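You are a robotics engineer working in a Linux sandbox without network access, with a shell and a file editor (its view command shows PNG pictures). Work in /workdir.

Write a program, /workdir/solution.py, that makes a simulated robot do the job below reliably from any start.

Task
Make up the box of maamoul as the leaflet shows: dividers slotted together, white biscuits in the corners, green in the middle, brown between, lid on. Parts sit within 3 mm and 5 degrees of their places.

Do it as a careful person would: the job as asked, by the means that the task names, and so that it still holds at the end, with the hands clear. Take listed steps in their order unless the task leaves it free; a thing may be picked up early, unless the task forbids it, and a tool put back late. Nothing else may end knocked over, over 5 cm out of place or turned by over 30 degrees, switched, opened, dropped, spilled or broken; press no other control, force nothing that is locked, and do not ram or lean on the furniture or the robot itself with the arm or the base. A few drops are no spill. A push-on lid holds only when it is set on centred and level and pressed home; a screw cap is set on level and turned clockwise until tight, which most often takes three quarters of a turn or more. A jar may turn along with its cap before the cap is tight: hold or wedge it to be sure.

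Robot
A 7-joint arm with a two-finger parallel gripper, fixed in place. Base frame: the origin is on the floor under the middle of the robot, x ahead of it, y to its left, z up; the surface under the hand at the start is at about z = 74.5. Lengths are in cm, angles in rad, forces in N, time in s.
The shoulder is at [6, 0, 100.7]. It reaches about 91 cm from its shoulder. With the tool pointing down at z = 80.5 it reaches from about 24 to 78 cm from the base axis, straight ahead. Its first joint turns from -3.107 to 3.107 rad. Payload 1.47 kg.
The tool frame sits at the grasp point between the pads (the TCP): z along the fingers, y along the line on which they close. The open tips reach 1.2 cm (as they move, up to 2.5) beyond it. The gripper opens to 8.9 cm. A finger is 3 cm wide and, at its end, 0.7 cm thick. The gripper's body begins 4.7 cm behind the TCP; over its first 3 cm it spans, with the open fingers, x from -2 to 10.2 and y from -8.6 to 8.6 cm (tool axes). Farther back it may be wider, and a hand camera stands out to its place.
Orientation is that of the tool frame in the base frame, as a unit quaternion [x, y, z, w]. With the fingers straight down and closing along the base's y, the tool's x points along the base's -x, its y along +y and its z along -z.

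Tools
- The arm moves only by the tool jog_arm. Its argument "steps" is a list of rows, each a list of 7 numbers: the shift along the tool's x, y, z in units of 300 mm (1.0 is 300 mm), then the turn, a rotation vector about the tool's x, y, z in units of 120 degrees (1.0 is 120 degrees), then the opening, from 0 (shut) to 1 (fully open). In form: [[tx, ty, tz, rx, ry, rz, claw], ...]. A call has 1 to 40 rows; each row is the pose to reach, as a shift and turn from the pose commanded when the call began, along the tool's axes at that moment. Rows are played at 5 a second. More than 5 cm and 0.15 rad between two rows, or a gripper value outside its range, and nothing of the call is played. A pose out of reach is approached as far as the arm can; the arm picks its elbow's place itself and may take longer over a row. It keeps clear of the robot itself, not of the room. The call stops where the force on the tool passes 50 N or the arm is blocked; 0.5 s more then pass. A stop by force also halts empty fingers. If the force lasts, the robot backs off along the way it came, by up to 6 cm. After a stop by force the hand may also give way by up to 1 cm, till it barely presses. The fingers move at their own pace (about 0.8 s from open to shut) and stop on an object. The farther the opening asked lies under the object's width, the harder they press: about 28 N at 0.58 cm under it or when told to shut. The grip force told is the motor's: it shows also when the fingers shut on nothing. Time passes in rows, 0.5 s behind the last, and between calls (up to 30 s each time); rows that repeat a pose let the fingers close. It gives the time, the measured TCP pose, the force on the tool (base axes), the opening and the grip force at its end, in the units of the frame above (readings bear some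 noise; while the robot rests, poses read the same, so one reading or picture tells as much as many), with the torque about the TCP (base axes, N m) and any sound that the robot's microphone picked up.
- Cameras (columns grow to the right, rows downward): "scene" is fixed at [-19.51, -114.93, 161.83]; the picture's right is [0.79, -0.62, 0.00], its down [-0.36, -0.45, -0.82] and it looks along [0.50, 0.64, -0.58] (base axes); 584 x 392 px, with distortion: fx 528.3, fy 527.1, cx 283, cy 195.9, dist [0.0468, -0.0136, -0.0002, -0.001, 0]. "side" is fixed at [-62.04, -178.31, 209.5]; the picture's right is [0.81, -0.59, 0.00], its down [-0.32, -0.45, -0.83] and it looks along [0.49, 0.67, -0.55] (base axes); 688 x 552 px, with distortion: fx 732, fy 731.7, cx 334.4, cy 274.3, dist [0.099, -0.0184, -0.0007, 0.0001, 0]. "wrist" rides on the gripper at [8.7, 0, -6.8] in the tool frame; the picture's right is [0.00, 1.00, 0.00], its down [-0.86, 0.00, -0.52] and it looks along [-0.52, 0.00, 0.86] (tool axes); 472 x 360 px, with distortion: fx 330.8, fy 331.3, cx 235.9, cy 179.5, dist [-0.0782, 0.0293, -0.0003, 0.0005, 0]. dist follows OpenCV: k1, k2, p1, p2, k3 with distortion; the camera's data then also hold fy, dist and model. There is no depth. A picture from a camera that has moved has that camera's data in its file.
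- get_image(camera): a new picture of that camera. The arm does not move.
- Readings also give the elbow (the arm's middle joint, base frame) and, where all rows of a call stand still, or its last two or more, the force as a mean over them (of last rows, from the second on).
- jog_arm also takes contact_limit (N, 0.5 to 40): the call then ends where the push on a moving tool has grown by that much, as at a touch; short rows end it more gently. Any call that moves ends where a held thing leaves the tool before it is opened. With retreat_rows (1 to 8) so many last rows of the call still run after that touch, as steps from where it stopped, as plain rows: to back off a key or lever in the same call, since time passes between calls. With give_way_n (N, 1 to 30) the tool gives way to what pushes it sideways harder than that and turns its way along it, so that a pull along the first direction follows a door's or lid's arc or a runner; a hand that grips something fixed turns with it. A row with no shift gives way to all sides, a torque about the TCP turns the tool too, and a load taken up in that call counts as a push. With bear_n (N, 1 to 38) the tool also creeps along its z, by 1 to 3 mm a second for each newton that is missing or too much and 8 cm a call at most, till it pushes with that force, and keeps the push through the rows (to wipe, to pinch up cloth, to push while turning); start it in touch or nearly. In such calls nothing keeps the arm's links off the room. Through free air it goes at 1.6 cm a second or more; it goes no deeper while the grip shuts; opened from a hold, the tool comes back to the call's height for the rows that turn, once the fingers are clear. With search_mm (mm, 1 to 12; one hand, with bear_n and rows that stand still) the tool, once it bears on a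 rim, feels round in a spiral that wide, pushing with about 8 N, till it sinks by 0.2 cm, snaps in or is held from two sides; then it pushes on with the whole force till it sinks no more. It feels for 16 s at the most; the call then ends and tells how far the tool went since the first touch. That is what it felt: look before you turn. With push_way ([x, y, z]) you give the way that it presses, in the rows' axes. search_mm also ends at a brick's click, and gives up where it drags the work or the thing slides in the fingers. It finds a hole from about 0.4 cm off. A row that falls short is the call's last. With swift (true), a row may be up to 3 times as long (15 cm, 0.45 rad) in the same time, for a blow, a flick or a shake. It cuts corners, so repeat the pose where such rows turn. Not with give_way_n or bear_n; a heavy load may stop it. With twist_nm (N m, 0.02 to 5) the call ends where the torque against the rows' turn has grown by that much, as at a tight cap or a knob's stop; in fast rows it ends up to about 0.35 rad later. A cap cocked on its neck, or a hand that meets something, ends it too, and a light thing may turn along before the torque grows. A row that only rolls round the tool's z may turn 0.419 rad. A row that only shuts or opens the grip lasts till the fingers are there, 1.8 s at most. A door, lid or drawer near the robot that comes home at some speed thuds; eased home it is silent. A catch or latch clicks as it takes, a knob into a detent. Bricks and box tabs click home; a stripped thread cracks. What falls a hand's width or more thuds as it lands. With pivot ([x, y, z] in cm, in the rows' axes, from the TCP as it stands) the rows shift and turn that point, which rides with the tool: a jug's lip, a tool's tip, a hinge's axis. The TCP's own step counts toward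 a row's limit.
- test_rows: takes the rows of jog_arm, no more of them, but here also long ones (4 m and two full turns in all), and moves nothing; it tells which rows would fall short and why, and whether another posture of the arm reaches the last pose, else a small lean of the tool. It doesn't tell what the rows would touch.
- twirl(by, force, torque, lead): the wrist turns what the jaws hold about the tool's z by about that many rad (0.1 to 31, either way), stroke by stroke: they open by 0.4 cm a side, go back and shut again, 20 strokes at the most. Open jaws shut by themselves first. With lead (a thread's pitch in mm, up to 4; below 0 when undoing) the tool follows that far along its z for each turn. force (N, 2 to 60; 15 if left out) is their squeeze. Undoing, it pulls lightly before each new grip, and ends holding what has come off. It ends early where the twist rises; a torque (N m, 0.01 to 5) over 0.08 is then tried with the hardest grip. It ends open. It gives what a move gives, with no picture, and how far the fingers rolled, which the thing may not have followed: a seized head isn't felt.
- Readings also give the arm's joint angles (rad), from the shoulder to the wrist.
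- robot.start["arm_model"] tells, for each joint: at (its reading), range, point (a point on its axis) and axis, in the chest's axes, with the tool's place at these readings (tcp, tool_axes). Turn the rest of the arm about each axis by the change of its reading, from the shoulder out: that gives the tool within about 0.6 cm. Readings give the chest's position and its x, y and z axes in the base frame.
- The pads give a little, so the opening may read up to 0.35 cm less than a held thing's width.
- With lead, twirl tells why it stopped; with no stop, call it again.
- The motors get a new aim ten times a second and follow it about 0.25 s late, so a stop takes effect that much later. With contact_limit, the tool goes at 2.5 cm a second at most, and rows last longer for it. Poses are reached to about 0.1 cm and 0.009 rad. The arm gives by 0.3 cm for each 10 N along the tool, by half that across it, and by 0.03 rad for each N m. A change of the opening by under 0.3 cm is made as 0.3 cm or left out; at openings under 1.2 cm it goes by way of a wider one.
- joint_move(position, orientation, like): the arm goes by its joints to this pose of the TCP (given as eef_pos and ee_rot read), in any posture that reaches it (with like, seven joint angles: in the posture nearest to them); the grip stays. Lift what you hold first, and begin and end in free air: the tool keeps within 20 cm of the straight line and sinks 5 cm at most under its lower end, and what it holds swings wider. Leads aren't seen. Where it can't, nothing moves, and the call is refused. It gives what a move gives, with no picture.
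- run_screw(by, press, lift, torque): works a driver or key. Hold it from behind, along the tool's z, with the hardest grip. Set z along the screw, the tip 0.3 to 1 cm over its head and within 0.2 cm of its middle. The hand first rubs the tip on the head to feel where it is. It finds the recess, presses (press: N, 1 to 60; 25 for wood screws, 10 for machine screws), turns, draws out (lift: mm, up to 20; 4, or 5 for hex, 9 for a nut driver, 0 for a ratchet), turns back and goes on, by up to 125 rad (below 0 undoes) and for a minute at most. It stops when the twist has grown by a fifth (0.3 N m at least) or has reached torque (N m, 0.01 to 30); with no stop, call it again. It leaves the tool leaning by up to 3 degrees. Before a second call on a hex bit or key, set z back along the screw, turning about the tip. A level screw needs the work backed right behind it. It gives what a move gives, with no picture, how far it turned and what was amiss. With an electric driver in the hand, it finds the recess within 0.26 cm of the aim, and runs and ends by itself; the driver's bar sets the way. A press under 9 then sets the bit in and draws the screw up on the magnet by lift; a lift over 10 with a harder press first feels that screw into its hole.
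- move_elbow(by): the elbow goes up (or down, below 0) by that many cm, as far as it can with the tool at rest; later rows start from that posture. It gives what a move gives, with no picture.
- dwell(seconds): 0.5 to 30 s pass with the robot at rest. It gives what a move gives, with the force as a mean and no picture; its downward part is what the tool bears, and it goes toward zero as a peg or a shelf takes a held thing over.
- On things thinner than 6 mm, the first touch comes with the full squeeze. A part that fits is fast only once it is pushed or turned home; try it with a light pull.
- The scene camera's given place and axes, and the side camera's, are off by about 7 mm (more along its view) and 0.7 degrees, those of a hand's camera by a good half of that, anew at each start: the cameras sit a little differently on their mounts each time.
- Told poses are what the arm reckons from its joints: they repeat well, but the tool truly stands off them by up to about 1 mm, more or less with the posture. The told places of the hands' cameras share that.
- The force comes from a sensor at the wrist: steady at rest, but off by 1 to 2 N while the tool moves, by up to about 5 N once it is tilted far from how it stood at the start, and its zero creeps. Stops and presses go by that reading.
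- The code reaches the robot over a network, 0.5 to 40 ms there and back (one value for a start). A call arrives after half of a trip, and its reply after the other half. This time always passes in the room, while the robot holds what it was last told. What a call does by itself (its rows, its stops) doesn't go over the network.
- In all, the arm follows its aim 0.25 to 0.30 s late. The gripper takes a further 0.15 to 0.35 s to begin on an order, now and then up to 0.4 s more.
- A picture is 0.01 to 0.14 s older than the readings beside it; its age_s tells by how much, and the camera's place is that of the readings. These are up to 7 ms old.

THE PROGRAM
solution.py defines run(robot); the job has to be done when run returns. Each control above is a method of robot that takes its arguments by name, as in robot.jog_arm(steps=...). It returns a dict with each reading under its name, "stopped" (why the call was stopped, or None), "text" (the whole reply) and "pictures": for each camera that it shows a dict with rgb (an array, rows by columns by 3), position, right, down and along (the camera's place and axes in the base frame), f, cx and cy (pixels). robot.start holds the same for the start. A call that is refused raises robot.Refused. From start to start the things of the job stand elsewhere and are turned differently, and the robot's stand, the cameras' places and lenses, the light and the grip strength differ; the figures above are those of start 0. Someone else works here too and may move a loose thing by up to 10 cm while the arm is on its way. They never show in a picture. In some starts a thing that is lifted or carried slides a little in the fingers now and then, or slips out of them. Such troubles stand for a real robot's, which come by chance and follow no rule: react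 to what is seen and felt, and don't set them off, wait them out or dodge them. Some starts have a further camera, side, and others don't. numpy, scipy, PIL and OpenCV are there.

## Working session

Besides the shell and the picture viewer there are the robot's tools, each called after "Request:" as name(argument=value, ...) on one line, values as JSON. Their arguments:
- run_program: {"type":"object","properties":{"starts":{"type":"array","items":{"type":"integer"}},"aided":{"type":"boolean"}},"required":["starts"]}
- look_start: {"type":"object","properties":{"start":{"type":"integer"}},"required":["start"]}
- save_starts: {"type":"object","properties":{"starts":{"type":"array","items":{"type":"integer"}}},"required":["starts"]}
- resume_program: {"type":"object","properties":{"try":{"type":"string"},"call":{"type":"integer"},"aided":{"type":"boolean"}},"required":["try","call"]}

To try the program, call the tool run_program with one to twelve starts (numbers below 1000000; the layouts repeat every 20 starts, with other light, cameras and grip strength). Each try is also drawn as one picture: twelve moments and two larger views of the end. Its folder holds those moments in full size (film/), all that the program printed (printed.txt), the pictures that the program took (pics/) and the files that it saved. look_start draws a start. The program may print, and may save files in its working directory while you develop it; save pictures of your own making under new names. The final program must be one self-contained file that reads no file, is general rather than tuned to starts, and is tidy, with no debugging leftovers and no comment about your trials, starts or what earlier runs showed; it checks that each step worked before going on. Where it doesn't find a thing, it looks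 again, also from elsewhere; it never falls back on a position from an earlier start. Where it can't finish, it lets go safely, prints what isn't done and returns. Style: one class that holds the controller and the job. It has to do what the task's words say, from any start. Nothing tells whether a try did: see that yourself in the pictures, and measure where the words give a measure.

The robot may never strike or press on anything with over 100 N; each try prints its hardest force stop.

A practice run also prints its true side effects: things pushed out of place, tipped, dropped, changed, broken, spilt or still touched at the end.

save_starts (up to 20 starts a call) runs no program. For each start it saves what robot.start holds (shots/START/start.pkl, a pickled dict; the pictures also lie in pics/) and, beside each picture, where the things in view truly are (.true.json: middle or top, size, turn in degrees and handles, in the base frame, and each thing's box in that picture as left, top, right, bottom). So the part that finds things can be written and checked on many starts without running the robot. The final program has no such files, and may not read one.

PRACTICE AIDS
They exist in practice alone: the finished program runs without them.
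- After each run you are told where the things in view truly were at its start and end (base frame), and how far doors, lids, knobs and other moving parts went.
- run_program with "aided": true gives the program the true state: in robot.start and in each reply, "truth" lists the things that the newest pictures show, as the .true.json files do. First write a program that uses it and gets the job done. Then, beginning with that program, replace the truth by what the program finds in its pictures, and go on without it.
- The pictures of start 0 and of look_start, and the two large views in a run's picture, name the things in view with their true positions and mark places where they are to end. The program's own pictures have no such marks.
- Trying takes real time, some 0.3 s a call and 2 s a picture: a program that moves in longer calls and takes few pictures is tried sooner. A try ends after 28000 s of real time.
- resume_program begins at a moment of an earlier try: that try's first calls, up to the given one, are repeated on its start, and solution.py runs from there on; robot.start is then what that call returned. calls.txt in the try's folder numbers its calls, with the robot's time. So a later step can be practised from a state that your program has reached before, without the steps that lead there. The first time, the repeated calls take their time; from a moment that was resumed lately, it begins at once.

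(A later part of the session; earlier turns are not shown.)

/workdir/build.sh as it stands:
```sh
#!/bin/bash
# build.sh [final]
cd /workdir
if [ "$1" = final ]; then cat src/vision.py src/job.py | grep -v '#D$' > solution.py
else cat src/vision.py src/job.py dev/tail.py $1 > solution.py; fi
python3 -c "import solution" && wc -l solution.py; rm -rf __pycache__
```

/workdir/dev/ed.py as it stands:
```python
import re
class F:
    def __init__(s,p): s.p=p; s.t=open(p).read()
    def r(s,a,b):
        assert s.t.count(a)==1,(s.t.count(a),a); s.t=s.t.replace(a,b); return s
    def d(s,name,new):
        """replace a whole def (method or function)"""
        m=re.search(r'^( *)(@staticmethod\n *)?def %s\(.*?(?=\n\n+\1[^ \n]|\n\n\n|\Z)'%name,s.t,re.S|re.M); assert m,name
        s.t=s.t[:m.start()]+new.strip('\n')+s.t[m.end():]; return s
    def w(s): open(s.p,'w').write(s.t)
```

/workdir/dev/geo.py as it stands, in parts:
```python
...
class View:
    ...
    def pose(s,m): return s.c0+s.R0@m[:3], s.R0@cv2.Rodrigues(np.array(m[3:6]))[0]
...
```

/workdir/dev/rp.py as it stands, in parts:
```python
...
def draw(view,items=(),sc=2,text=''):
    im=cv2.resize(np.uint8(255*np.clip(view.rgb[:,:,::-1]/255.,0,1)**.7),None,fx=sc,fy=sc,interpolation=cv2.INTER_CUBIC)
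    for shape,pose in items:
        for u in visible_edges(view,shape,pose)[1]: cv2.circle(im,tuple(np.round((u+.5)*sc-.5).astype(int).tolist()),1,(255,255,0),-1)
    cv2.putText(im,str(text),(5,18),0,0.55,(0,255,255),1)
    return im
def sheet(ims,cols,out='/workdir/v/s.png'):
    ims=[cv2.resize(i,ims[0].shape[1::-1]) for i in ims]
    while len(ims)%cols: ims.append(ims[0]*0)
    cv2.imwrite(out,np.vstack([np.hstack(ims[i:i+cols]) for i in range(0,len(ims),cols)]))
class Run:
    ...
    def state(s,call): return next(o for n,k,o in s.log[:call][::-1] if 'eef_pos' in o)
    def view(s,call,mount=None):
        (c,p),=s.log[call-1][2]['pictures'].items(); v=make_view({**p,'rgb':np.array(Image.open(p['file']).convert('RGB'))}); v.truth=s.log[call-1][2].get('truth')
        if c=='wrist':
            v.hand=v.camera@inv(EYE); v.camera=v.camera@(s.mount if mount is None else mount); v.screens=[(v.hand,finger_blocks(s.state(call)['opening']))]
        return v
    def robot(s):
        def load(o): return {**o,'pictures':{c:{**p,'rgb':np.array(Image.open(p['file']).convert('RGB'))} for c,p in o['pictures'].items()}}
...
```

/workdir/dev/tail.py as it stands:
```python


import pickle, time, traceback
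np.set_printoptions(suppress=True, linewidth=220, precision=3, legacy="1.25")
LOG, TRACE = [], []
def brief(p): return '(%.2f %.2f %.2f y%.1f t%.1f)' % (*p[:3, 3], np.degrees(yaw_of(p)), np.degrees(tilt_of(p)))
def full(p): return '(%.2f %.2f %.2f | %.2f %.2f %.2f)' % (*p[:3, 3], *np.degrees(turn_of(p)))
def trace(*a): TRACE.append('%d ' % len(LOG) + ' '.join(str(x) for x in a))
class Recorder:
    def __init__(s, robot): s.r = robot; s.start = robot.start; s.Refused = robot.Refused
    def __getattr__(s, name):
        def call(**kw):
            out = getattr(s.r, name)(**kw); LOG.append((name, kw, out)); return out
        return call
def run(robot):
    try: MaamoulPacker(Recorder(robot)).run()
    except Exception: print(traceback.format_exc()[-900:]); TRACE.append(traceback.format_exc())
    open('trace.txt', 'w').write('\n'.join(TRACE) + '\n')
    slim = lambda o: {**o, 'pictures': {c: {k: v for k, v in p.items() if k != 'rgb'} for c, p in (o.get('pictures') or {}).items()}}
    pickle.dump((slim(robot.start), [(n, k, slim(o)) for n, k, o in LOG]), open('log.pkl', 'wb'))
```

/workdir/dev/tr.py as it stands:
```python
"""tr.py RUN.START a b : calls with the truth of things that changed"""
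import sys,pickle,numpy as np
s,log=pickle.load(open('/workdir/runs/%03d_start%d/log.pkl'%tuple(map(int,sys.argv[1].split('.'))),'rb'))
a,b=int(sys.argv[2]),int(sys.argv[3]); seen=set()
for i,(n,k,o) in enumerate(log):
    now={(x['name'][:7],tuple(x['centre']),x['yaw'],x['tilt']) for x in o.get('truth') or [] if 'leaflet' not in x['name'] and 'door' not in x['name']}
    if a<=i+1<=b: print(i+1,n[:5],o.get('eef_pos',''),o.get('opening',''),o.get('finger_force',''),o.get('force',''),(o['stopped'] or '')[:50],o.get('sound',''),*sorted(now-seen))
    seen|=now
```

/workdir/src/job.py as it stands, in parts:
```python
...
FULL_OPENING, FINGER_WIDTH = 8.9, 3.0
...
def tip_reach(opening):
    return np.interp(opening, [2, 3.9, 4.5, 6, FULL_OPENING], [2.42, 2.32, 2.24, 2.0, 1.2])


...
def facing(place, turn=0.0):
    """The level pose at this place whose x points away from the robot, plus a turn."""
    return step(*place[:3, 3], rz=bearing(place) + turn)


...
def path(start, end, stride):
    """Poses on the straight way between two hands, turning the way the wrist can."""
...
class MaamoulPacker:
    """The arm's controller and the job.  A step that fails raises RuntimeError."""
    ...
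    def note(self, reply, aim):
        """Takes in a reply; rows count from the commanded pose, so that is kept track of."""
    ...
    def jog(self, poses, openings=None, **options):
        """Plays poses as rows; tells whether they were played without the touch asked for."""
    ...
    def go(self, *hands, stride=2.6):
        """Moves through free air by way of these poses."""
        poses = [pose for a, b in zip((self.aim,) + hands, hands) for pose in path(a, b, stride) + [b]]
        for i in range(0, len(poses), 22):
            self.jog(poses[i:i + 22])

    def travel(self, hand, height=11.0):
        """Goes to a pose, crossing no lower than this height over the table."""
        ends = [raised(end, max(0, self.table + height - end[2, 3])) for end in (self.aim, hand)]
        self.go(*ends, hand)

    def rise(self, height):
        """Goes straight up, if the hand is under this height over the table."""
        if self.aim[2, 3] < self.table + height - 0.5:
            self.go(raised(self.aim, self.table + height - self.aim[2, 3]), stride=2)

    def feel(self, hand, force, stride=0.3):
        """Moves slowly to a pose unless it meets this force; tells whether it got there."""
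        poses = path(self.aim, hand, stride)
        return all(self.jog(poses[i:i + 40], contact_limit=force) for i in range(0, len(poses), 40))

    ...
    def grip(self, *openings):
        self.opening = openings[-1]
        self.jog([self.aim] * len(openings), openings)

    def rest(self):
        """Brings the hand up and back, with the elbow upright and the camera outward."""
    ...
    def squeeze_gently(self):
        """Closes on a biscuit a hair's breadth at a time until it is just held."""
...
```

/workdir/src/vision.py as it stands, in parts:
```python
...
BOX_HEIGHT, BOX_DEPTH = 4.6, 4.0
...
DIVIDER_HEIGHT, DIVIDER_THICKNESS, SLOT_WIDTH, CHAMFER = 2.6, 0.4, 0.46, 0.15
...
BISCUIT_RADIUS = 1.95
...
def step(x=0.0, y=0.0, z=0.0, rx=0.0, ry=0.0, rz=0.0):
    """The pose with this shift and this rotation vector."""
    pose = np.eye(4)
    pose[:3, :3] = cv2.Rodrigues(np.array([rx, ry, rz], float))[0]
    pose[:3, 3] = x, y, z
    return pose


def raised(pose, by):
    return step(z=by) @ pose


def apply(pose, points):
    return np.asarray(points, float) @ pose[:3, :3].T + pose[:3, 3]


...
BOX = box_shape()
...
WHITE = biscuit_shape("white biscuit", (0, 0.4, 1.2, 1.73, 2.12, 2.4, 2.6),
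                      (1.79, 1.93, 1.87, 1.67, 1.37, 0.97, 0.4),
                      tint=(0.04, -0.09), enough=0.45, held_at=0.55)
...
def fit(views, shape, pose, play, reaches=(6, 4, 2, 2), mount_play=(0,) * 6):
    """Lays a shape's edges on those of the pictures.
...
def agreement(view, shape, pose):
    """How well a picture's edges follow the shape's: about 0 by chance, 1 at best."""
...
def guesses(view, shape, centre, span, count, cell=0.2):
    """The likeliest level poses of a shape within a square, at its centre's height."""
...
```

```bash
cd /workdir && python3 - <<'E'
import re,glob
for f in sorted(glob.glob('runs/01[2-5]*/trace.txt')):
    seqs=[];cur=[]
    for l in open(f):
        m=re.match(r'\d+ squeeze (\S+) (\S+) (\S+)',l)
        if m:
            if m[1]=='3.88' and cur: seqs.append(cur);cur=[]
            cur.append((m[1][2:],m[2],m[3]))
    seqs.append(cur)
    print(f[5:16],' | '.join(s[-1][1]+' '+' '.join(f'{a}:{c}' for a,b,c in s if float(c)>.35) for s in seqs[:14]))
E
python3 dev/tr.py 15.2 107 110 | cut -c1-170;  python3 dev/tr.py 15.2 150 153 | cut -c1-170; python3 dev/tr.py 15.2 162 165 | cut -c1-170; sed -n '107,111p' runs/015_start2/calls.txt | cut -c1-200
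```

```text
012_start7/ 3.72 67:1.5 63:2.0 59:4.9 | 3.72 81:0.4 74:0.4 67:2.3 | 3.72 67:0.9 63:2.8 | 3.76 67:2.3 | 3.72 88:0.7 67:1.8 63:2.7 | 3.72 74:0.8 63:1.9 59:5.0 | 3.72 74:1.1 7:0.5 63:2.6 | 3.72 67:2.4 | 3.72 67:0.9 63:2.4 | 3.72 81:0.6 67:2.6 | 3.72 67:1.9 63:1.0 59:3.0 | 3.72 88:0.4 81:0.5 67:1.2 63:2.8 | 3.72 67:0.4 6:2.0 56:5.1 | 3.72 6:2.6
013_start1/ 3.89 81:0.9 77:3.4 | 4.0 88:2.2 84:2.7 | 3.92 88:0.9 84:2.1 8:3.8 | 3.89 81:2.1 77:2.8
013_start10 3.88 81:1.3 77:3.3 | 3.95 88:1.0 84:3.2 | 3.88 88:0.4 81:1.8 77:2.2 73:2.5 | 3.88 88:0.4 81:4.4 | 3.88 88:0.7 81:1.6 77:7.2 | 3.88 81:2.1 77:2.2 73:2.8
014_start1/ 3.89 81:1.2 77:3.4 | 4.0 88:2.9 | 3.92 81:2.2 77:2.6 | 3.89 88:0.4 81:2.3 | 4.0 88:1.7 84:3.5 | 4.0 88:1.8 84:3.3 | 3.89 81:2.1 77:2.5 | 4.0 88:2.6 | 3.84 88:0.4 81:0.7 74:3.3 | 3.96 88:2.2 84:2.1
014_start10 3.88 81:1.3 77:2.9 | 3.95 88:1.1 84:3.3 | 3.91 81:3.1 | 3.91 88:0.6 81:5.1
015_start2/ 3.95 88:2.1 84:12.7 | 3.87 81:2.3 77:2.6 73:4.1 | 3.87 81:1.9 77:4.1 | 3.93 88:1.2 84:2.5 8:12.5 | 3.95 88:1.2 84:4.7
015_start3/ 3.89 81:0.9 77:2.9 | 3.89 81:2.9 | 4.0 88:2.6 84:2.9 | 3.92 81:3.7 | 3.85 81:1.5 77:2.4 73:2.8 69:5.0 | 3.92 81:2.5 77:4.3 | 3.96 88:2.4 84:2.9 | 4.0 88:2.1 84:3.5 | 3.96 88:1.4 84:3.5
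015_start4/ 3.96 88:2.9 | 3.84 88:0.6 81:1.8 77:2.8 73:7.7 | 3.88 81:1.1 77:2.4 73:4.9 | 3.96 88:2.2 84:3.2 | 4.0 88:3.5 | 4.0 88:1.6 84:5.3 | 3.88 81:2.1 77:2.3 73:7.6 | 3.88 88:0.8 77:2.4 73:5.4 | 4.0 88:2.4 84:3.1
015_start5/ 3.89 81:2.3 77:2.6 73:4.8 | 3.84 81:2.2 77:1.3 73:5.1 | 3.96 88:0.8 84:7.4 | 3.89 88:0.4 81:1.6 77:2.4 73:5.6 | 3.91 88:0.6 81:10.2 | 3.89 81:2.0 77:3.0 | 4.0 88:1.6 84:3.9 | 4.0 88:1.5 84:4.6 | 4.0 88:2.4 84:5.3
107 jog_a [17.31, 48.63, 77.91] 4.76 0.0 [-0.1, -0.4, -0.4]  
108 jog_a [17.3, 48.62, 77.92] 3.95 2.1 [-0.2, -0.6, -0.5]  
109 jog_a [17.3, 48.62, 77.92] 3.95 12.7 [-0.1, -0.5, -0.4]  
110 jog_a [17.34, 48.54, 83.48] 3.8 0.1 [-0.2, -0.2, -0.4] stopped in row 4: the held thing left the tool; th  ('walnut ', (1177.3, 32.3, -5998.7), -8.0, 0)
150 jog_a [18.32, 59.17, 77.9] 3.93 0.1 [0.2, -0.3, -0.5]  
151 jog_a [18.31, 59.17, 77.9] 3.87 1.9 [-0.2, -0.4, -0.4]  
152 jog_a [18.31, 59.17, 77.91] 3.87 4.1 [-0.1, -0.4, -0.4]  
153 jog_a [18.6, 58.74, 83.53] 3.69 0.0 [-0.2, -0.4, -0.6] stopped in row 5: the held thing left the tool; th  ('walnut ', (18.3, 58.7, 76.3), 28.0, 0)
162 jog_a [18.21, 59.16, 77.93] 3.93 1.2 [0.4, -0.4, -0.6]   ('walnut ', (18.2, 58.7, 76.3), 28.0, 0)
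163 jog_a [18.21, 59.16, 77.93] 3.93 2.5 [0.5, -0.5, -0.7]  
164 jog_a [18.21, 59.16, 77.94] 3.93 12.5 [0.3, -0.6, -0.5]  
165 jog_a [18.17, 59.15, 79.64] 3.8 0.1 [0.3, -0.8, -0.5] stopped in row 2: the held thing left the tool; th  ('walnut ', (1248.1, -38.4, -5998.7), 28.0, 0)
107 210.0 s jog_arm
108 211.6 s jog_arm
109 213.2 s jog_arm
110 214.3 s jog_arm
111 219.1 s jog_arm
```

```bash
cd /workdir && cat > dev/x3.py <<'E'

def experiment(self):
    self.rest()
    self.box = np.eye(4)
    T = [x for x in self.robot.start["truth"] if x["name"].endswith("maamoul")]
    pick = [T[0], T[1], T[4], T[8]]
    for n, t in enumerate(pick):
        self.opening = 5.0
        p = facing(step(*t["centre"][:2], 75.0))
        self.travel(raised(p, 0.4 + 2.32 + 3.2))
        t = min((x for x in self.robot.get_image(camera="wrist")["truth"] if x["name"] == t["name"]), key=lambda x: norm(np.subtract(x["centre"], t["centre"])))
        p = facing(step(*t["centre"][:2], 75.0))
        self.go(raised(p, 0.4 + 2.32 + 3.2)); self.feel(raised(p, 0.4 + 2.32), 3)
        out = []
        for w in np.arange(3.97, 3.7, -0.01):
            fs = []
            for pre in (0.45, 0.45, 0.33):
                self.grip(w + pre, w)
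                fs.append(self.state["finger_force"])
            self.jog([self.aim] * 5)
            out.append("%.2f:%s>%s" % (w, "/".join(map(str, fs)), self.state["finger_force"]))
            if max(fs) > 9: break
        trace("CURVE", t["name"], self.state["opening"], " ".join(out))
        self.grip(5.0)
        if n % 2:
            r = self.robot.twirl(by=-0.1, force=3, lead=-1)
            trace("TWIRL", r["text"][:90], r["opening"], r["finger_force"], r["eef_pos"], r["stopped"], r["text"][-200:])
            self.note(r, self.aim); self.aim = self.hand
            self.grip(5.0)
        self.rise(10)
MaamoulPacker.run = experiment
E
./build.sh dev/x3.py
```

```text
1054 solution.py
```

Request:
run_program(starts=[2], aided=true)

```text
start 2: the program ran to its end; ended at 208 s after 131 calls; force stops 0; side effects: maamoul walnut1 broken; picture: runs/016_start2/film.png
truly, at the start (base frame, cm): inlaid box middle [45.0, 29.0, 76.8], turned -41.0 degrees; long divider middle [31.3, 45.8, 76.3], turned 45.0 degrees; short divider middle [60.7, 15.5, 76.3], turned 44.0 degrees; long divider middle [34.7, 42.4, 76.3], turned 45.0 degrees; short divider middle [63.9, 12.2, 76.3], turned 44.0 degrees; walnut maamoul middle [13.1, 53.3, 76.3], turned -45.0 degrees; walnut maamoul middle [17.4, 49.1, 76.3], turned -8.0 degrees; walnut maamoul middle [18.4, 58.6, 76.3], turned 29.0 degrees; walnut maamoul middle [23.7, 63.9, 76.3], turned 66.0 degrees; date maamoul middle [21.6, 44.8, 76.0], turned -45.0 degrees; date maamoul middle [22.7, 54.4, 76.0], turned -8.0 degrees; date maamoul middle [26.9, 49.2, 76.0], turned 46.0 degrees; date maamoul middle [28.0, 59.7, 76.0], turned 66.0 degrees; pistachio maamoul middle [32.2, 55.4, 76.1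], turned -45.0 degrees; inlaid box lid middle [71.3, 3.2, 76.6], turned -138.0 degrees; maamoul tray middle [26.4, 50.7, 75.1], turned -45.0 degrees
truly, at the end (base frame, cm): inlaid box middle [45.0, 29.0, 76.8], turned -41.0 degrees; long divider middle [31.3, 45.8, 76.3], turned 45.0 degrees; short divider middle [60.7, 15.5, 76.3], turned 44.0 degrees; long divider middle [34.7, 42.4, 76.3], turned 45.0 degrees; short divider middle [63.9, 12.2, 76.3], turned 44.0 degrees; walnut maamoul middle [13.0, 53.3, 76.3], turned -46.0 degrees; walnut maamoul middle [1177.3, 32.3, -5998.7], turned -7.0 degrees; walnut maamoul middle [18.4, 58.6, 76.3], turned 29.0 degrees; walnut maamoul middle [23.7, 63.9, 76.3], turned 66.0 degrees; date maamoul middle [21.6, 44.8, 76.0], turned -45.0 degrees; date maamoul middle [22.7, 54.4, 76.0], turned -8.0 degrees; date maamoul middle [26.9, 49.2, 76.0], turned 46.0 degrees; date maamoul middle [28.0, 59.7, 76.0], turned 66.0 degrees; pistachio maamoul middle [32.2, 55.5, 76.1], turned -45.0 degrees; inlaid box lid middle [71.3, 3.2, 76.6], turned -138.0 degrees; maamoul tray middle [26.4, 50.7, 75.1], turned -45.0 degrees
Traceback (most recent call last):
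  File "solution.py", line 1019, in run
    try: MaamoulPacker(Recorder(robot)).run()
         ~~~~~~~~~~~~~~~~~~~~~~~~~~~~~~~~~~^^
  File "solution.py", line 1043, in experiment
    self.jog([self.aim] * 5)
    ~~~~~~~~^^^^^^^^^^^^^^^^
  File "solution.py", line 556, in jog
    raise RuntimeError(stop)
RuntimeError: stopped in row 4: the held thing left the tool; the commanded pose is now the measured one
```

```bash
cd /workdir && python3 - <<'E'
import pickle
s,log=pickle.load(open('/workdir/runs/016_start2/log.pkl','rb'))
last=None;t=0
for n,k,o in log:
    if n=='jog_arm':
        w=round(k['steps'][-1][-1]*8.9,2)
        if w<4:
            if w!=last: print('\n',w,end=': ')
            print(f"{o['finger_force']}({o['opening']},{o['time']-t:.1f})",end=' ')
        last=w;t=o['time']
E
```

```text
 3.97: 0.0(4.0,1.3) 0.1(4.0,1.8) 0.0(3.93,1.5) 0.0(3.93,1.5) 
 3.96: 0.2(3.93,1.8) 0.1(3.93,1.9) 0.0(3.95,1.5) 0.0(3.95,1.6) 
 3.95: 0.0(3.95,1.8) 0.3(3.93,1.5) 0.1(3.93,1.5) 0.1(3.93,1.6) 
 3.94: 0.0(3.95,1.6) 0.1(3.95,1.7) 0.0(3.95,1.7) 0.0(3.95,1.6) 
 3.93: 0.0(3.95,1.7) 0.2(3.95,1.6) 0.5(3.93,1.5) 0.6(3.93,1.5) 
 3.92: 0.5(3.93,1.8) 0.0(3.93,1.6) 0.0(3.93,1.5) 0.1(3.93,1.5) 
 3.91: 0.1(3.95,1.6) 1.6(3.93,1.5) 1.0(3.93,1.6) 0.4(3.93,1.6) 
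 3.9: 0.6(3.93,1.3) 0.0(3.93,1.8) 0.1(3.93,1.5) 0.0(3.93,1.5) 
 3.89: 0.1(3.93,1.8) 1.9(3.93,1.3) 0.3(3.93,1.5) 0.3(3.93,1.6) 
 3.88: 2.3(3.93,1.8) 0.1(3.93,1.7) 1.1(3.93,1.5) 0.8(3.93,1.6) 
 3.87: 1.9(3.93,1.5) 0.2(3.93,1.8) 2.3(3.93,1.5) 2.3(3.93,1.5) 
 3.86: 0.3(3.93,1.8) 1.6(3.93,1.5) 2.0(3.93,1.5) 1.8(3.93,1.5) 
 3.85: 2.2(3.93,1.5) 2.1(3.93,1.5) 2.6(3.93,1.6) 2.6(3.93,1.5) 
 3.84: 1.0(3.93,1.5) 2.9(3.93,1.6) 3.1(3.93,1.5) 2.4(3.93,1.6) 
 3.83: 2.6(3.93,1.5) 2.5(3.93,1.6) 2.6(3.93,1.5) 2.3(3.93,1.5) 
 3.82: 2.5(3.93,1.5) 2.2(3.93,1.5) 2.3(3.93,1.5) 2.0(3.93,1.6) 
 3.81: 10.7(3.93,1.3) 2.4(3.93,1.2) 3.0(3.93,1.5) 3.3(3.93,1.6) 
 3.97: 0.0(4.0,1.3) 0.0(4.0,1.8) 0.3(3.95,1.5) 0.0(3.95,1.6) 
 3.96: 0.0(3.95,1.3) 0.0(4.0,1.8) 0.0(4.0,1.8) 0.0(4.0,1.5) 
 3.95: 0.1(4.0,1.6) 1.2(3.95,1.5) 0.0(3.95,1.5) 0.2(3.95,1.6) 
 3.94: 0.0(3.95,1.3) 0.1(3.95,1.8) 0.0(3.95,1.5) 0.1(3.95,1.5) 
 3.93: 1.4(3.95,1.5) 0.4(3.95,1.6) 0.7(3.95,1.6) 1.0(3.95,1.6) 
 3.92: 2.0(3.95,1.5) 0.1(3.95,1.8) 1.6(3.95,1.5) 2.3(3.95,1.5) 
 3.91: 2.1(3.95,1.6) 0.3(3.95,1.8) 2.2(3.95,1.5) 2.0(3.95,1.5) 
 3.9: 2.2(3.95,1.5) 2.8(3.95,1.5) 2.6(3.95,1.5) 2.7(3.95,1.6) 
 3.89: 2.1(3.95,1.5) 2.9(3.95,1.5) 2.9(3.95,1.5) 2.8(3.95,1.6) 
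 3.88: 2.5(3.95,1.5) 2.0(3.95,1.5) 3.0(3.95,1.5) 3.0(3.95,1.6) 
 3.87: 2.5(3.95,1.5) 0.3(3.95,1.5) 2.9(3.95,1.5) 2.8(3.95,1.6) 
 3.86: 2.0(3.95,1.5) 1.8(3.95,1.5) 2.7(3.95,1.6) 2.8(3.95,1.6) 
 3.85: 10.0(3.95,1.5) 3.0(3.95,1.6) 10.7(3.95,1.5) 2.0(3.56,0.9) 
```

```bash
cd /workdir
python3 - <<'E'
import sys; sys.path.insert(0,'dev')
from ed import F
j=F('src/job.py')
j.d('squeeze_gently','''    def squeeze_gently(self):
        """Closes on a biscuit a hair's breadth at a time until it is just held."""
        width, touched = 2 * BISCUIT_RADIUS + 0.05, False
        while width > 3.5:
            # The fingers make no small moves, so each width is reached from a wider one.
            self.grip(width + 0.34, width)
            force = self.state["finger_force"]
            trace("squeeze", round(width, 3), self.state["opening"], force)  #D
            if force > 1.75:
                return
            touched = touched or force > 0.35
            width -= 0.014 if touched else 0.028''')
j.r('(WHITE, [(1, 1), (1, -1), (-1, 1), (-1, -1)])','(WHITE, [(1, 1), (-1, 1), (1, -1), (-1, -1)])')
j.w()
v=F('src/vision.py')
v.r('held_at=0.55','held_at=0.35').r('held_at=0.7','held_at=0.5').r('held_at=0.6','held_at=0.45').w()
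from rp import *
A=Run('15.3')
idx=[29,63]+[int(l.split()[0]) for l in A.trace.split('\n') if ' held ' in l and ('lid' in l or 'short' in l)]
print([l[:100] for l in A.trace.split('\n') if 'lid' in l or 'short by' in l])
sheet([draw(A.view(i),(),1,i) for i in idx[:5]+[A.pics[-1]]],3)
E
```

```text
['66 short by (-0.02 -0.10 0.00 | -0.18 -0.05 -0.13) [-0.6, -0.1, 0.7] [0.01, -0.02, 0.0]', '87 short by (0.01 -0.03 0.07 | 0.05 -0.12 0.17) [-0.5, -0.2, 1.2] [0.08, -0.02, -0.04]', '107 short by (0.29 0.00 1.49 | -0.14 0.14 0.19) [-0.2, 0.1, -0.9] [-0.02, -0.04, -0.01]', '127 short by (0.35 0.06 1.54 | 0.05 0.12 0.19) [0.2, -0.2, -0.6] [0.03, -0.04, -0.01]', "306 found lid [('(47.45 -30.03 76.27 y5.5 t0.0)', 0.98)]", '308 confirm lid (47.48 -30.03 76.34 y5.5 t0.0) 0.96', '312 held lid (-0.02 -0.01 -0.06 | 0.08 -0.21 0.00) 0.93 2.38 28.2', '314 short by (-0.02 -0.01 0.01 | 0.07 0.13 -0.01) [-0.6, -0.5, -2.3] [0.13, -0.02, 0.01]', '318 seated lid (0.00 -0.05 -0.08 | -0.68 -0.02 -0.03) 0.98']
```

View /workdir/v/s.png

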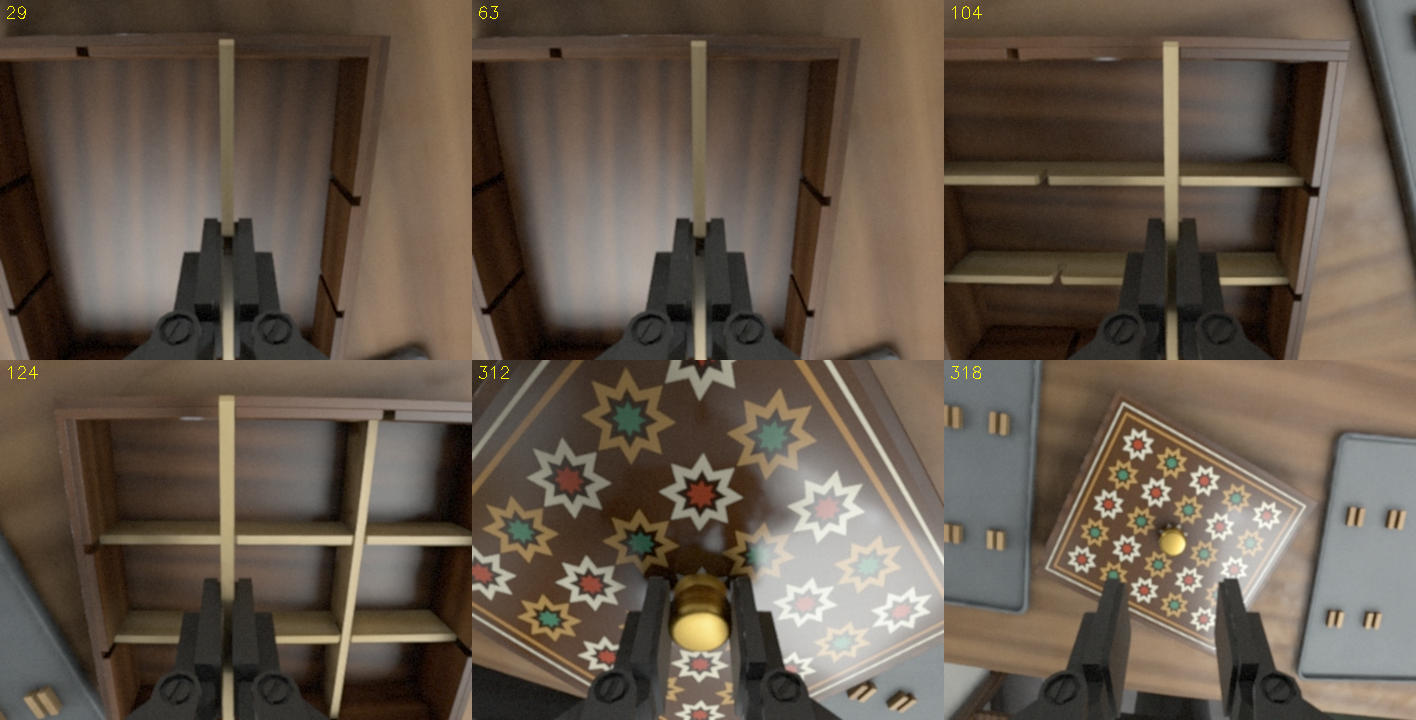

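```bash
cd /workdir && python3 - <<'E'
import sys; sys.path.insert(0,'dev')
from ed import F
j=F('src/job.py')
j.r('''        if agreement(view, shape, pose) > 0.8 * shape.enough:
''','''        if agreement(view, shape, pose) > 0.4:
''')
j.r('''def finger_blocks(opening):''','''def lowest_point(hand, opening):
    """The height of the fingertips' lower corner."""
    return apply(hand, [(s * FINGER_WIDTH / 2, 0, -tip_reach(opening)) for s in (1, -1)])[:, 2].min()


def finger_blocks(opening):''')
j.r('''            near = abs(apply(inv(place), neighbours)[:, :2])
''','''            hand = raised(hand, max(0, pose[2, 3] + 0.25 - lowest_point(hand, 2 * BISCUIT_RADIUS)))
            near = abs(apply(inv(place), neighbours)[:, :2])
''')
j.r('''        lowest = apply(hand, (-FINGER_WIDTH / 2, 0, -tip_reach(self.opening)))[2]
        hand = raised(hand, self.box[2, 3] - BOX_DEPTH + DIVIDER_HEIGHT + 0.15 - lowest)
''','''        dividers = self.box[2, 3] - BOX_DEPTH + DIVIDER_HEIGHT
        hand = raised(hand, dividers + 0.1 - lowest_point(hand, self.opening))
''')
j.w()
E
cat > dev/ev.py <<'E'
"""ev.py RUN... : one line per try: troubles, nudges, forces, true end offsets (aided)"""
import sys,glob,pickle,re,numpy as np
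for r in sys.argv[1:]:
  for d in sorted(glob.glob('/workdir/runs/%03d_*'%int(r))):
    s,log=pickle.load(open(d+'/log.pkl','rb')); t=open(d+'/trace.txt').read()
    sq=[float(x) for x in re.findall(r'squeeze \S+ \S+ (\S+)',t)]+[0]; hf=[float(x) for x in re.findall(r'held \w+ biscuit.* (\S+)\n',t)] or [0]
    line=f"{d[14:]} nudges {t.count('NUDGE')} rim {t.count('ON THE RIM')} search {t.count('SEARCHING')} elbow {t.count('elbow')} boxmoved {t.count('BOX MOVED')} squeeze n{len(sq)} max {max(sq)} held {min(hf)}..{max(hf)} troubles@{re.findall(r'(\d+) TROUBLE',t)}"
    worst=[]
    for m in re.finditer(r'(\d+) seated \w+ biscuit \((\S+) (\S+)',t):
        T=log[int(m[1])-1][2].get('truth') or []; b=[x for x in T if x['name']=='inlaid box']
        if b:
            a=np.radians(b[0]['yaw']); R=np.array([[np.cos(a),np.sin(a)],[-np.sin(a),np.cos(a)]])
            for x in T:
                p=R@np.subtract(x['centre'],b[0]['centre'])[:2] if x['name'].endswith('maamoul') else [99,99]
                if max(np.abs(p))<9: c=np.round(p/[6.4,5.8]); worst.append((tuple(c+0.),np.linalg.norm(p-c*[6.4,5.8])))
    print(line, 'true', ' '.join('%.2f'%v for v in dict(worst).values()).replace('0.','.'))
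E
python3 dev/ev.py 15; ./build.sh
```

```text
015_start2 nudges 3 rim 0 search 31 elbow 1 boxmoved 0 squeeze n15 max 12.7 held 3.8..4.4 troubles@['110', '153', '165', '220', '270'] true .14 .08
015_start3 nudges 3 rim 0 search 0 elbow 0 boxmoved 0 squeeze n24 max 5.0 held 2.3..4.7 troubles@['29', '46', '177'] true .12 .07 .07 .04 .15 .16 .12 .13 .10
015_start4 nudges 1 rim 0 search 1 elbow 0 boxmoved 0 squeeze n25 max 7.7 held 2.5..5.5 troubles@[] true .07 .03 .16 .16 .14 .25 .16 .09 .20
015_start5 nudges 2 rim 0 search 0 elbow 0 boxmoved 0 squeeze n26 max 10.2 held 2.1..5.3 troubles@[] true .13 .04 .17 .09 .13 .16 .08 .01 .10
1030 solution.py
```

Request:
run_program(starts=[6,8,9,11,12,13], aided=true)

```text
start 6: the program ran to its end; ended at 78 s after 38 calls; force stops 0; side effects: none; picture: runs/017_start6/film.png
truly, at the start (base frame, cm): inlaid box middle [53.9, 23.8, 76.8], turned -42.0 degrees; long divider middle [35.6, 42.0, 76.3], turned 46.0 degrees; short divider middle [63.4, 10.3, 76.3], turned 42.0 degrees; long divider middle [39.1, 38.6, 76.3], turned 46.0 degrees; short divider middle [66.5, 6.9, 76.3], turned 42.0 degrees; walnut maamoul middle [17.4, 49.3, 76.3], turned -44.0 degrees; walnut maamoul middle [20.6, 45.0, 76.3], turned -45.0 degrees; walnut maamoul middle [22.6, 54.7, 76.3], turned 30.0 degrees; walnut maamoul middle [27.8, 60.0, 76.3], turned 67.0 degrees; date maamoul middle [26.0, 40.9, 76.0], turned -44.0 degrees; date maamoul middle [26.9, 50.5, 76.0], turned -7.0 degrees; date maamoul middle [31.2, 46.3, 76.0], turned 30.0 degrees; date maamoul middle [32.1, 55.8, 76.0], turned 67.0 degrees; pistachio maamoul middle [36.4, 51.7, 76.1], turned -44.0 degrees; inlaid box lid middle [75.0, -2.4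, 76.6], turned 42.0 degrees; divider tray middle [71.6, 1.3, 75.1], turned -48.0 degrees
truly, at the end (base frame, cm): inlaid box middle [53.9, 23.8, 76.8], turned -42.0 degrees; long divider middle [35.6, 42.0, 76.3], turned 46.0 degrees; short divider middle [63.4, 10.3, 76.3], turned 42.0 degrees; long divider middle [39.1, 38.6, 76.3], turned 46.0 degrees; short divider middle [66.5, 6.9, 76.3], turned 42.0 degrees; walnut maamoul middle [17.4, 49.3, 76.3], turned -44.0 degrees; walnut maamoul middle [20.6, 45.0, 76.3], turned -45.0 degrees; walnut maamoul middle [22.6, 54.7, 76.3], turned 30.0 degrees; walnut maamoul middle [27.8, 60.0, 76.3], turned 67.0 degrees; date maamoul middle [26.0, 40.9, 76.0], turned -44.0 degrees; date maamoul middle [26.9, 50.5, 76.0], turned -7.0 degrees; date maamoul middle [31.2, 46.3, 76.0], turned 30.0 degrees; date maamoul middle [32.1, 55.8, 76.0], turned 67.0 degrees; pistachio maamoul middle [36.4, 51.7, 76.1], turned -44.0 degrees; inlaid box lid middle [75.0, -2.4, 76.6], turned 42.0 degrees; divider tray middle [71.6, 1.3, 75.1], turned -48.0 degrees
Stopped: no box is to be seen. Not in place: long divider, long divider, short divider, short divider, white biscuit, white biscuit, white biscuit, white biscuit, brown biscuit, brown biscuit, brown biscuit, brown biscuit, green biscuit, lid.

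start 8: the program ran to its end; ended at 601 s after 306 calls; force stops 0; side effects: none; picture: runs/017_start8/film.png
truly, at the start (base frame, cm): inlaid box middle [51.0, -8.0, 76.8], turned -86.0 degrees; long divider middle [49.5, 15.2, 76.3], turned 0.0 degrees; short divider middle [43.8, -25.0, 76.3], turned 1.0 degrees; long divider middle [49.5, 10.4, 76.3], turned 0.0 degrees; short divider middle [43.9, -29.6, 76.3], turned 1.0 degrees; walnut maamoul middle [42.0, 33.4, 76.3], turned -90.0 degrees; walnut maamoul middle [42.0, 27.4, 76.3], turned -53.0 degrees; walnut maamoul middle [49.5, 33.4, 76.3], turned -16.0 degrees; walnut maamoul middle [57.0, 33.4, 76.3], turned 21.0 degrees; date maamoul middle [43.5, 19.5, 76.0], turned -179.0 degrees; date maamoul middle [49.5, 27.4, 76.0], turned -53.0 degrees; date maamoul middle [49.5, 21.4, 76.0], turned -16.0 degrees; date maamoul middle [57.0, 27.4, 76.0], turned 21.0 degrees; pistachio maamoul middle [57.0, 21.4, 76.1], turned -90.0 degrees; inlaid box lid middle [44.2, -42.2, 76.6], turned 1.0 degrees; divider tray middle [44.1, -37.2, 75.1], turned -89.0 degrees
truly, at the end (base frame, cm): inlaid box middle [51.0, -8.1, 76.8], turned -86.0 degrees; long divider middle [48.2, -8.3, 76.4], turned -86.0 degrees; short divider middle [51.3, -11.3, 76.4], turned 4.0 degrees; long divider middle [53.9, -7.9, 76.4], turned -86.0 degrees; short divider middle [50.9, -4.9, 76.4], turned 4.0 degrees; walnut maamoul middle [44.9, -2.1, 76.4], turned -168.0 degrees; walnut maamoul middle [45.8, -14.9, 76.4], turned 0.0 degrees; walnut maamoul middle [57.4, -14.1, 76.4], turned -100.0 degrees; walnut maamoul middle [56.5, -1.3, 76.4], turned -33.0 degrees; date maamoul middle [45.3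, -8.4, 76.1], turned 158.0 degrees; date maamoul middle [51.5, -14.5, 76.1], turned -170.0 degrees; date maamoul middle [56.9, -7.7, 76.1], turned -41.0 degrees; date maamoul middle [50.6, -1.6, 76.1], turned 43.0 degrees; pistachio maamoul middle [51.1, -8.1, 76.2], turned -163.0 degrees; inlaid box lid middle [51.1, -8.1, 80.1], turned 94.0 degrees; maamoul box leaflet middle [79.1, -2.4, 87.8], turned -84.0 degrees
Trying the white biscuit again: the white biscuit is not where it was
The box is made up.

start 9: the program ran to its end; ended at 598 s after 300 calls; force stops 0; side effects: none; picture: runs/017_start9/film.png
truly, at the start (base frame, cm): inlaid box middle [48.6, 35.9, 76.8], turned -33.0 degrees; long divider middle [31.7, 54.1, 76.3], turned 45.0 degrees; short divider middle [60.5, 21.0, 76.3], turned 41.0 degrees; long divider middle [35.1, 50.7, 76.3], turned 45.0 degrees; short divider middle [63.6, 17.6, 76.3], turned 41.0 degrees; walnut maamoul middle [13.6, 61.7, 76.3], turned -45.0 degrees; walnut maamoul middle [17.8, 57.5, 76.3], turned -8.0 degrees; walnut maamoul middle [18.9, 67.0, 76.3], turned 29.0 degrees; walnut maamoul middle [24.2, 72.3, 76.3], turned 66.0 degrees; date maamoul middle [22.0, 53.2, 76.0], turned -45.0 degrees; date maamoul middle [23.1, 62.8, 76.0], turned -8.0 degrees; date maamoul middle [27.4, 58.5, 76.0], turned 29.0 degrees; date maamoul middle [28.4, 68.1, 76.0], turned 66.0 degrees; pistachio maamoul middle [32.7, 63.8, 76.1], turned -45.0 degrees; inlaid box lid middle [71.9, 8.1, 76.6], turned 41.0 degrees; maamoul tray middle [26.8, 59.1, 75.1], turned -45.0 degrees
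truly, at the end (base frame, cm): inlaid box middle [48.6, 35.9, 76.8], turned -33.0 degrees; long divider middle [47.1, 33.5, 76.4], turned -33.0 degrees; short divider middle [51.3, 34.2, 76.4], turned 56.0 degrees; long divider middle [50.3, 38.3, 76.4], turned -33.0 degrees; short divider middle [46.0, 37.6, 76.4], turned 57.0 degrees; walnut maamoul middle [46.5, 44.3, 76.4], turned -35.0 degrees; walnut maamoul middle [57.2, 37.2, 76.4], turned -81.0 degrees; walnut maamoul middle [50.8, 27.5, 76.4], turned -17.0 degrees; walnut maamoul middle [40.1, 34.6, 76.4], turned -43.0 degrees; date maamoul middle [54.0, 32.3, 76.1], turned -153.0 degrees; date maamoul middle [51.9, 40.8, 76.1], turned -79.0 degrees; date maamoul middle [45.5, 31.1, 76.1], turned -36.0 degrees; date maamoul middle [43.4, 39.4, 76.1], turned 70.0 degrees; pistachio maamoul middle [48.7, 35.9, 76.2], turned -153.0 degrees; inlaid box lid middle [48.7, 35.9, 80.1], turned 147.0 degrees; maamoul box leaflet middle [69.9, 54.1, 87.8], turned -42.0 degrees
The box is made up.

start 11: the program ran to its end; ended at 578 s after 292 calls; force stops 0; side effects: none; picture: runs/017_start11/film.png
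truly, at the start (base frame, cm): inlaid box middle [51.6, 42.6, 76.8], turned -42.0 degrees; long divider middle [34.2, 55.5, 76.3], turned 43.0 degrees; short divider middle [64.6, 27.7, 76.3], turned 30.0 degrees; long divider middle [37.4, 51.9, 76.3], turned 43.0 degrees; short divider middle [66.9, 23.8, 76.3], turned 30.0 degrees; walnut maamoul middle [16.3, 63.8, 76.3], turned -47.0 degrees; walnut maamoul middle [20.4, 59.4, 76.3], turned -10.0 degrees; walnut maamoul middle [21.8, 68.9, 76.3], turned 27.0 degrees; walnut maamoul middle [27.3, 73.9, 76.3], turned 64.0 degrees; date maamoul middle [24.4, 54.9, 76.0], turned -47.0 degrees; date maamoul middle [25.9, 64.4, 76.0], turned -10.0 degrees; date maamoul middle [30.0, 60.0, 76.0], turned 27.0 degrees; date maamoul middle [31.4, 69.5, 76.0], turned 64.0 degrees; pistachio maamoul middle [37.3, 64.3, 76.1], turned -23.0 degrees; inlaid box lid middle [73.3, 12.9, 76.6], turned 30.0 degrees; divider tray middle [70.7, 17.2, 75.1], turned -60.0 degrees
truly, at the end (base frame, cm): inlaid box middle [51.7, 42.6, 76.8], turned -43.0 degrees; long divider middle [49.8, 40.5, 76.4], turned -43.0 degrees; short divider middle [54.1, 40.5, 76.4], turned 47.0 degrees; long divider middle [53.7, 44.7, 76.4], turned -43.0 degrees; short divider middle [49.4, 44.8, 76.4], turned 47.0 degrees; walnut maamoul middle [52.5, 34.0, 76.4], turned -48.0 degrees; walnut maamoul middle [60.4, 42.6, 76.4], turned -91.0 degrees; walnut maamoul middle [51.0, 51.2, 76.4], turned 23.0 degrees; walnut maamoul middle [43.0, 42.6, 76.4], turned -9.0 degrees; date maamoul middle [47.7, 38.4, 76.1], turned -71.0 degrees; date maamoul middle [56.4, 38.3, 76.1], turned -125.0 degrees; date maamoul middle [55.7, 46.9, 76.1], turned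 3.0 degrees; date maamoul middle [47.0, 47.0, 76.1], turned 108.0 degrees; pistachio maamoul middle [51.8, 42.6, 76.2], turned -74.0 degrees; inlaid box lid middle [51.8, 42.6, 80.1], turned 137.0 degrees; maamoul box leaflet middle [72.7, 59.9, 87.8], turned -44.0 degrees
Trying the white biscuit again: the white biscuit is not where it was
The box is made up.

start 12: the program ran to its end; ended at 533 s after 276 calls; force stops 0; side effects: none; picture: runs/017_start12/film.png
truly, at the start (base frame, cm): inlaid box middle [51.1, 27.4, 76.8], turned -47.0 degrees; long divider middle [33.4, 41.1, 76.3], turned 46.0 degrees; short divider middle [64.8, 13.2, 76.3], turned 31.0 degrees; long divider middle [36.9, 37.8, 76.3], turned 46.0 degrees; short divider middle [67.1, 9.3, 76.3], turned 31.0 degrees; walnut maamoul middle [15.2, 48.5, 76.3], turned -44.0 degrees; walnut maamoul middle [19.5, 44.3, 76.3], turned -7.0 degrees; walnut maamoul middle [20.4, 53.9, 76.3], turned 30.0 degrees; walnut maamoul middle [25.6, 59.2, 76.3], turned 67.0 degrees; date maamoul middle [23.7, 40.1, 76.0], turned -44.0 degrees; date maamoul middle [24.7, 49.7, 76.0], turned -7.0 degrees; date maamoul middle [29.0, 45.5, 76.0], turned 30.0 degrees; date maamoul middle [29.9, 55.0, 76.0], turned 67.0 degrees; pistachio maamoul middle [34.2, 50.8, 76.1], turned -44.0 degrees; inlaid box lid middle [73.6, -1.5, 76.6], turned 31.0 degrees; maamoul tray middle [28.4, 46.0, 75.1], turned -44.0 degrees
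truly, at the end (base frame, cm): inlaid box middle [51.1, 27.3, 76.8], turned -46.0 degrees; long divider middle [49.0, 25.3, 76.4], turned -46.0 degrees; short divider middle [53.3, 25.0, 76.4], turned 43.0 degrees; long divider middle [53.2, 29.3, 76.4], turned -46.0 degrees; short divider middle [48.9, 29.6, 76.4], turned 44.0 degrees; walnut maamoul middle [50.9, 35.9, 76.4], turned -43.0 degrees; walnut maamoul middle [59.8, 26.6, 76.4], turned -96.0 degrees; walnut maamoul middle [51.3, 18.6, 76.4], turned 37.0 degrees; walnut maamoul middle [42.5, 27.9, 76.4], turned 7.0 degrees; date maamoul middle [47.0, 23.3, 76.1], turned -65.0 degrees; date maamoul middle [55.6, 22.5, 76.1], turned -120.0 degrees; date maamoul middle [55.3, 31.3, 76.1], turned 9.0 degrees; date maamoul middle [46.7, 31.9, 76.1], turned 119.0 degrees; pistachio maamoul middle [51.1, 27.3, 76.2], turned -86.0 degrees; inlaid box lid middle [51.1, 27.3, 80.1], turned 133.0 degrees; maamoul box leaflet middle [71.8, 48.3, 87.8], turned -52.0 degrees
The box is made up.

start 13: the program ran to its end; ended at 539 s after 275 calls; force stops 0; side effects: none; picture: runs/017_start13/film.png
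truly, at the start (base frame, cm): inlaid box middle [53.2, 29.8, 76.8], turned -38.0 degrees; long divider middle [34.8, 42.2, 76.3], turned 45.0 degrees; short divider middle [60.4, 9.0, 76.3], turned 59.0 degrees; long divider middle [38.2, 38.8, 76.3], turned 45.0 degrees; short divider middle [64.4, 6.7, 76.3], turned 59.0 degrees; walnut maamoul middle [16.7, 49.8, 76.3], turned -45.0 degrees; walnut maamoul middle [20.9, 45.5, 76.3], turned -8.0 degrees; walnut maamoul middle [22.0, 55.1, 76.3], turned 29.0 degrees; walnut maamoul middle [27.3, 60.4, 76.3], turned 66.0 degrees; date maamoul middle [25.2, 41.3, 76.0], turned -45.0 degrees; date maamoul middle [26.2, 50.9, 76.0], turned -8.0 degrees; date maamoul middle [30.5, 46.6, 76.0], turned 29.0 degrees; date maamoul middle [31.5, 56.2, 76.0], turned 66.0 degrees; pistachio maamoul middle [36.7, 50.9, 76.1], turned -73.0 degrees; inlaid box lid middle [75.1, 0.1, 76.6], turned 59.0 degrees; maamoul tray middle [29.9, 47.2, 75.1], turned -45.0 degrees
truly, at the end (base frame, cm): inlaid box middle [53.3, 29.8, 76.8], turned -38.0 degrees; long divider middle [51.5, 27.5, 76.4], turned -38.0 degrees; short divider middle [55.8, 27.9, 76.4], turned 52.0 degrees; long divider middle [55.1, 32.1, 76.4], turned -38.0 degrees; short divider middle [50.8, 31.8, 76.4], turned 52.0 degrees; walnut maamoul middle [62.0, 30.5, 76.4], turned -120.0 degrees; walnut maamoul middle [51.8, 38.4, 76.4], turned -9.0 degrees; walnut maamoul middle [54.8, 21.3, 76.4], turned 45.0 degrees; walnut maamoul middle [44.7, 29.2, 76.4], turned -69.0 degrees; date maamoul middle [58.4, 25.9, 76.1], turned -145.0 degrees; date maamoul middle [56.9, 34.5, 76.1], turned -21.0 degrees; date maamoul middle [49.7, 25.3, 76.1], turned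 19.0 degrees; date maamoul middle [48.2, 33.8, 76.1], turned 93.0 degrees; pistachio maamoul middle [53.3, 29.9, 76.2], turned -131.0 degrees; inlaid box lid middle [53.3, 29.9, 80.1], turned 142.0 degrees; maamoul box leaflet middle [74.3, 41.9, 87.8], turned -47.0 degrees
The box is made up.
```

```bash
cd /workdir
python3 dev/ev.py 17; python3 - <<'E'
import sys; sys.path.insert(0,'dev')
from rp import *
A=Run('17.6'); T=step(53.9,23.8,79.1,rz=np.radians(-42)); ims=[]
for i in A.pics[1:7]:
    v=A.view(i); p=fit([v],BOX,T,(1,1,1,0,0,.1),(12,8,6,4,2,2))[0]
    eye,al=v.camera[:3,3],v.camera[:3,2]; d=(79.1-eye[2])/al[2]
    G=[fit([v],BOX,g,(1,1,.2,0,0,.1))[0] for g in guesses(v,BOX,eye+d*al,24+d,6)]
    print(i,brief(p),round(agreement(v,BOX,p),2),[(brief(g),round(agreement(v,BOX,g),2)) for g in G[:3]])
    ims.append(draw(v,[(BOX,p)] if len(ims)%2 else [],1,i))
sheet(ims,3)
E
```

```text
017_start11 nudges 1 rim 1 search 0 elbow 0 boxmoved 0 squeeze n39 max 2.8 held 0.8..2.2 troubles@['110'] true .04 .03 .08 .14 .07 .06 .06 .04 .10
017_start12 nudges 0 rim 0 search 0 elbow 0 boxmoved 0 squeeze n44 max 3.0 held 1.4..2.7 troubles@[] true .15 .08 .10 .03 .20 .04 .08 .05 .00
017_start13 nudges 1 rim 0 search 0 elbow 0 boxmoved 0 squeeze n37 max 2.5 held 1.7..3.2 troubles@[] true .11 .09 .03 .03 .07 .13 .08 .08 .10
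017_start6 nudges 0 rim 0 search 15 elbow 0 boxmoved 0 squeeze n1 max 0 held 0..0 troubles@[] true 
017_start8 nudges 1 rim 1 search 0 elbow 1 boxmoved 0 squeeze n49 max 2.4 held 1.7..2.3 troubles@['114'] true .17 .16 .14 .13 .06 .11 .14 .12 .10
017_start9 nudges 3 rim 0 search 0 elbow 0 boxmoved 0 squeeze n47 max 2.1 held 1.6..2.6 troubles@[] true .11 .12 .05 .08 .12 .15 .09 .17 .10
4 (54.15 23.88 78.13 y-41.9 t0.0) 0.71 [('(54.59 23.91 78.84 y138.3 t0.0)', 0.38), ('(55.05 25.25 79.66 y48.2 t0.0)', 0.27), ('(55.66 23.39 79.46 y138.1 t0.0)', 0.27)]
6 (53.87 23.74 78.10 y-41.9 t0.0) 0.73 [('(54.40 23.82 78.78 y138.2 t0.0)', 0.37), ('(55.73 23.24 79.12 y134.1 t0.0)', 0.17), ('(54.92 25.20 79.54 y48.3 t0.0)', 0.3)]
8 (53.94 23.77 78.11 y-41.8 t0.0) 0.73 [('(54.76 24.55 78.78 y48.1 t0.0)', 0.25), ('(54.31 23.64 78.63 y138.4 t0.0)', 0.38), ('(55.66 24.97 79.14 y48.6 t0.0)', 0.15)]
10 (53.97 23.71 78.12 y-41.9 t0.0) 0.71 [('(55.93 22.66 79.23 y135.0 t0.0)', 0.12), ('(54.46 23.43 79.29 y138.4 t0.0)', 0.32), ('(53.70 23.82 79.07 y41.6 t0.0)', 0.13)]
13 (53.87 23.70 78.09 y-41.9 t0.0) 0.75 [('(54.47 24.08 79.26 y138.2 t0.0)', 0.4), ('(55.00 24.68 79.25 y138.3 t0.0)', 0.28), ('(55.74 24.99 79.09 y132.1 t0.0)', 0.18)]
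15 (53.91 23.65 78.12 y-41.9 t0.0) 0.74 [('(53.75 24.00 78.74 y138.0 t0.0)', 0.42), ('(54.14 24.55 79.12 y135.4 t0.0)', 0.25), ('(54.82 24.41 79.24 y131.5 t0.0)', 0.22)]
```

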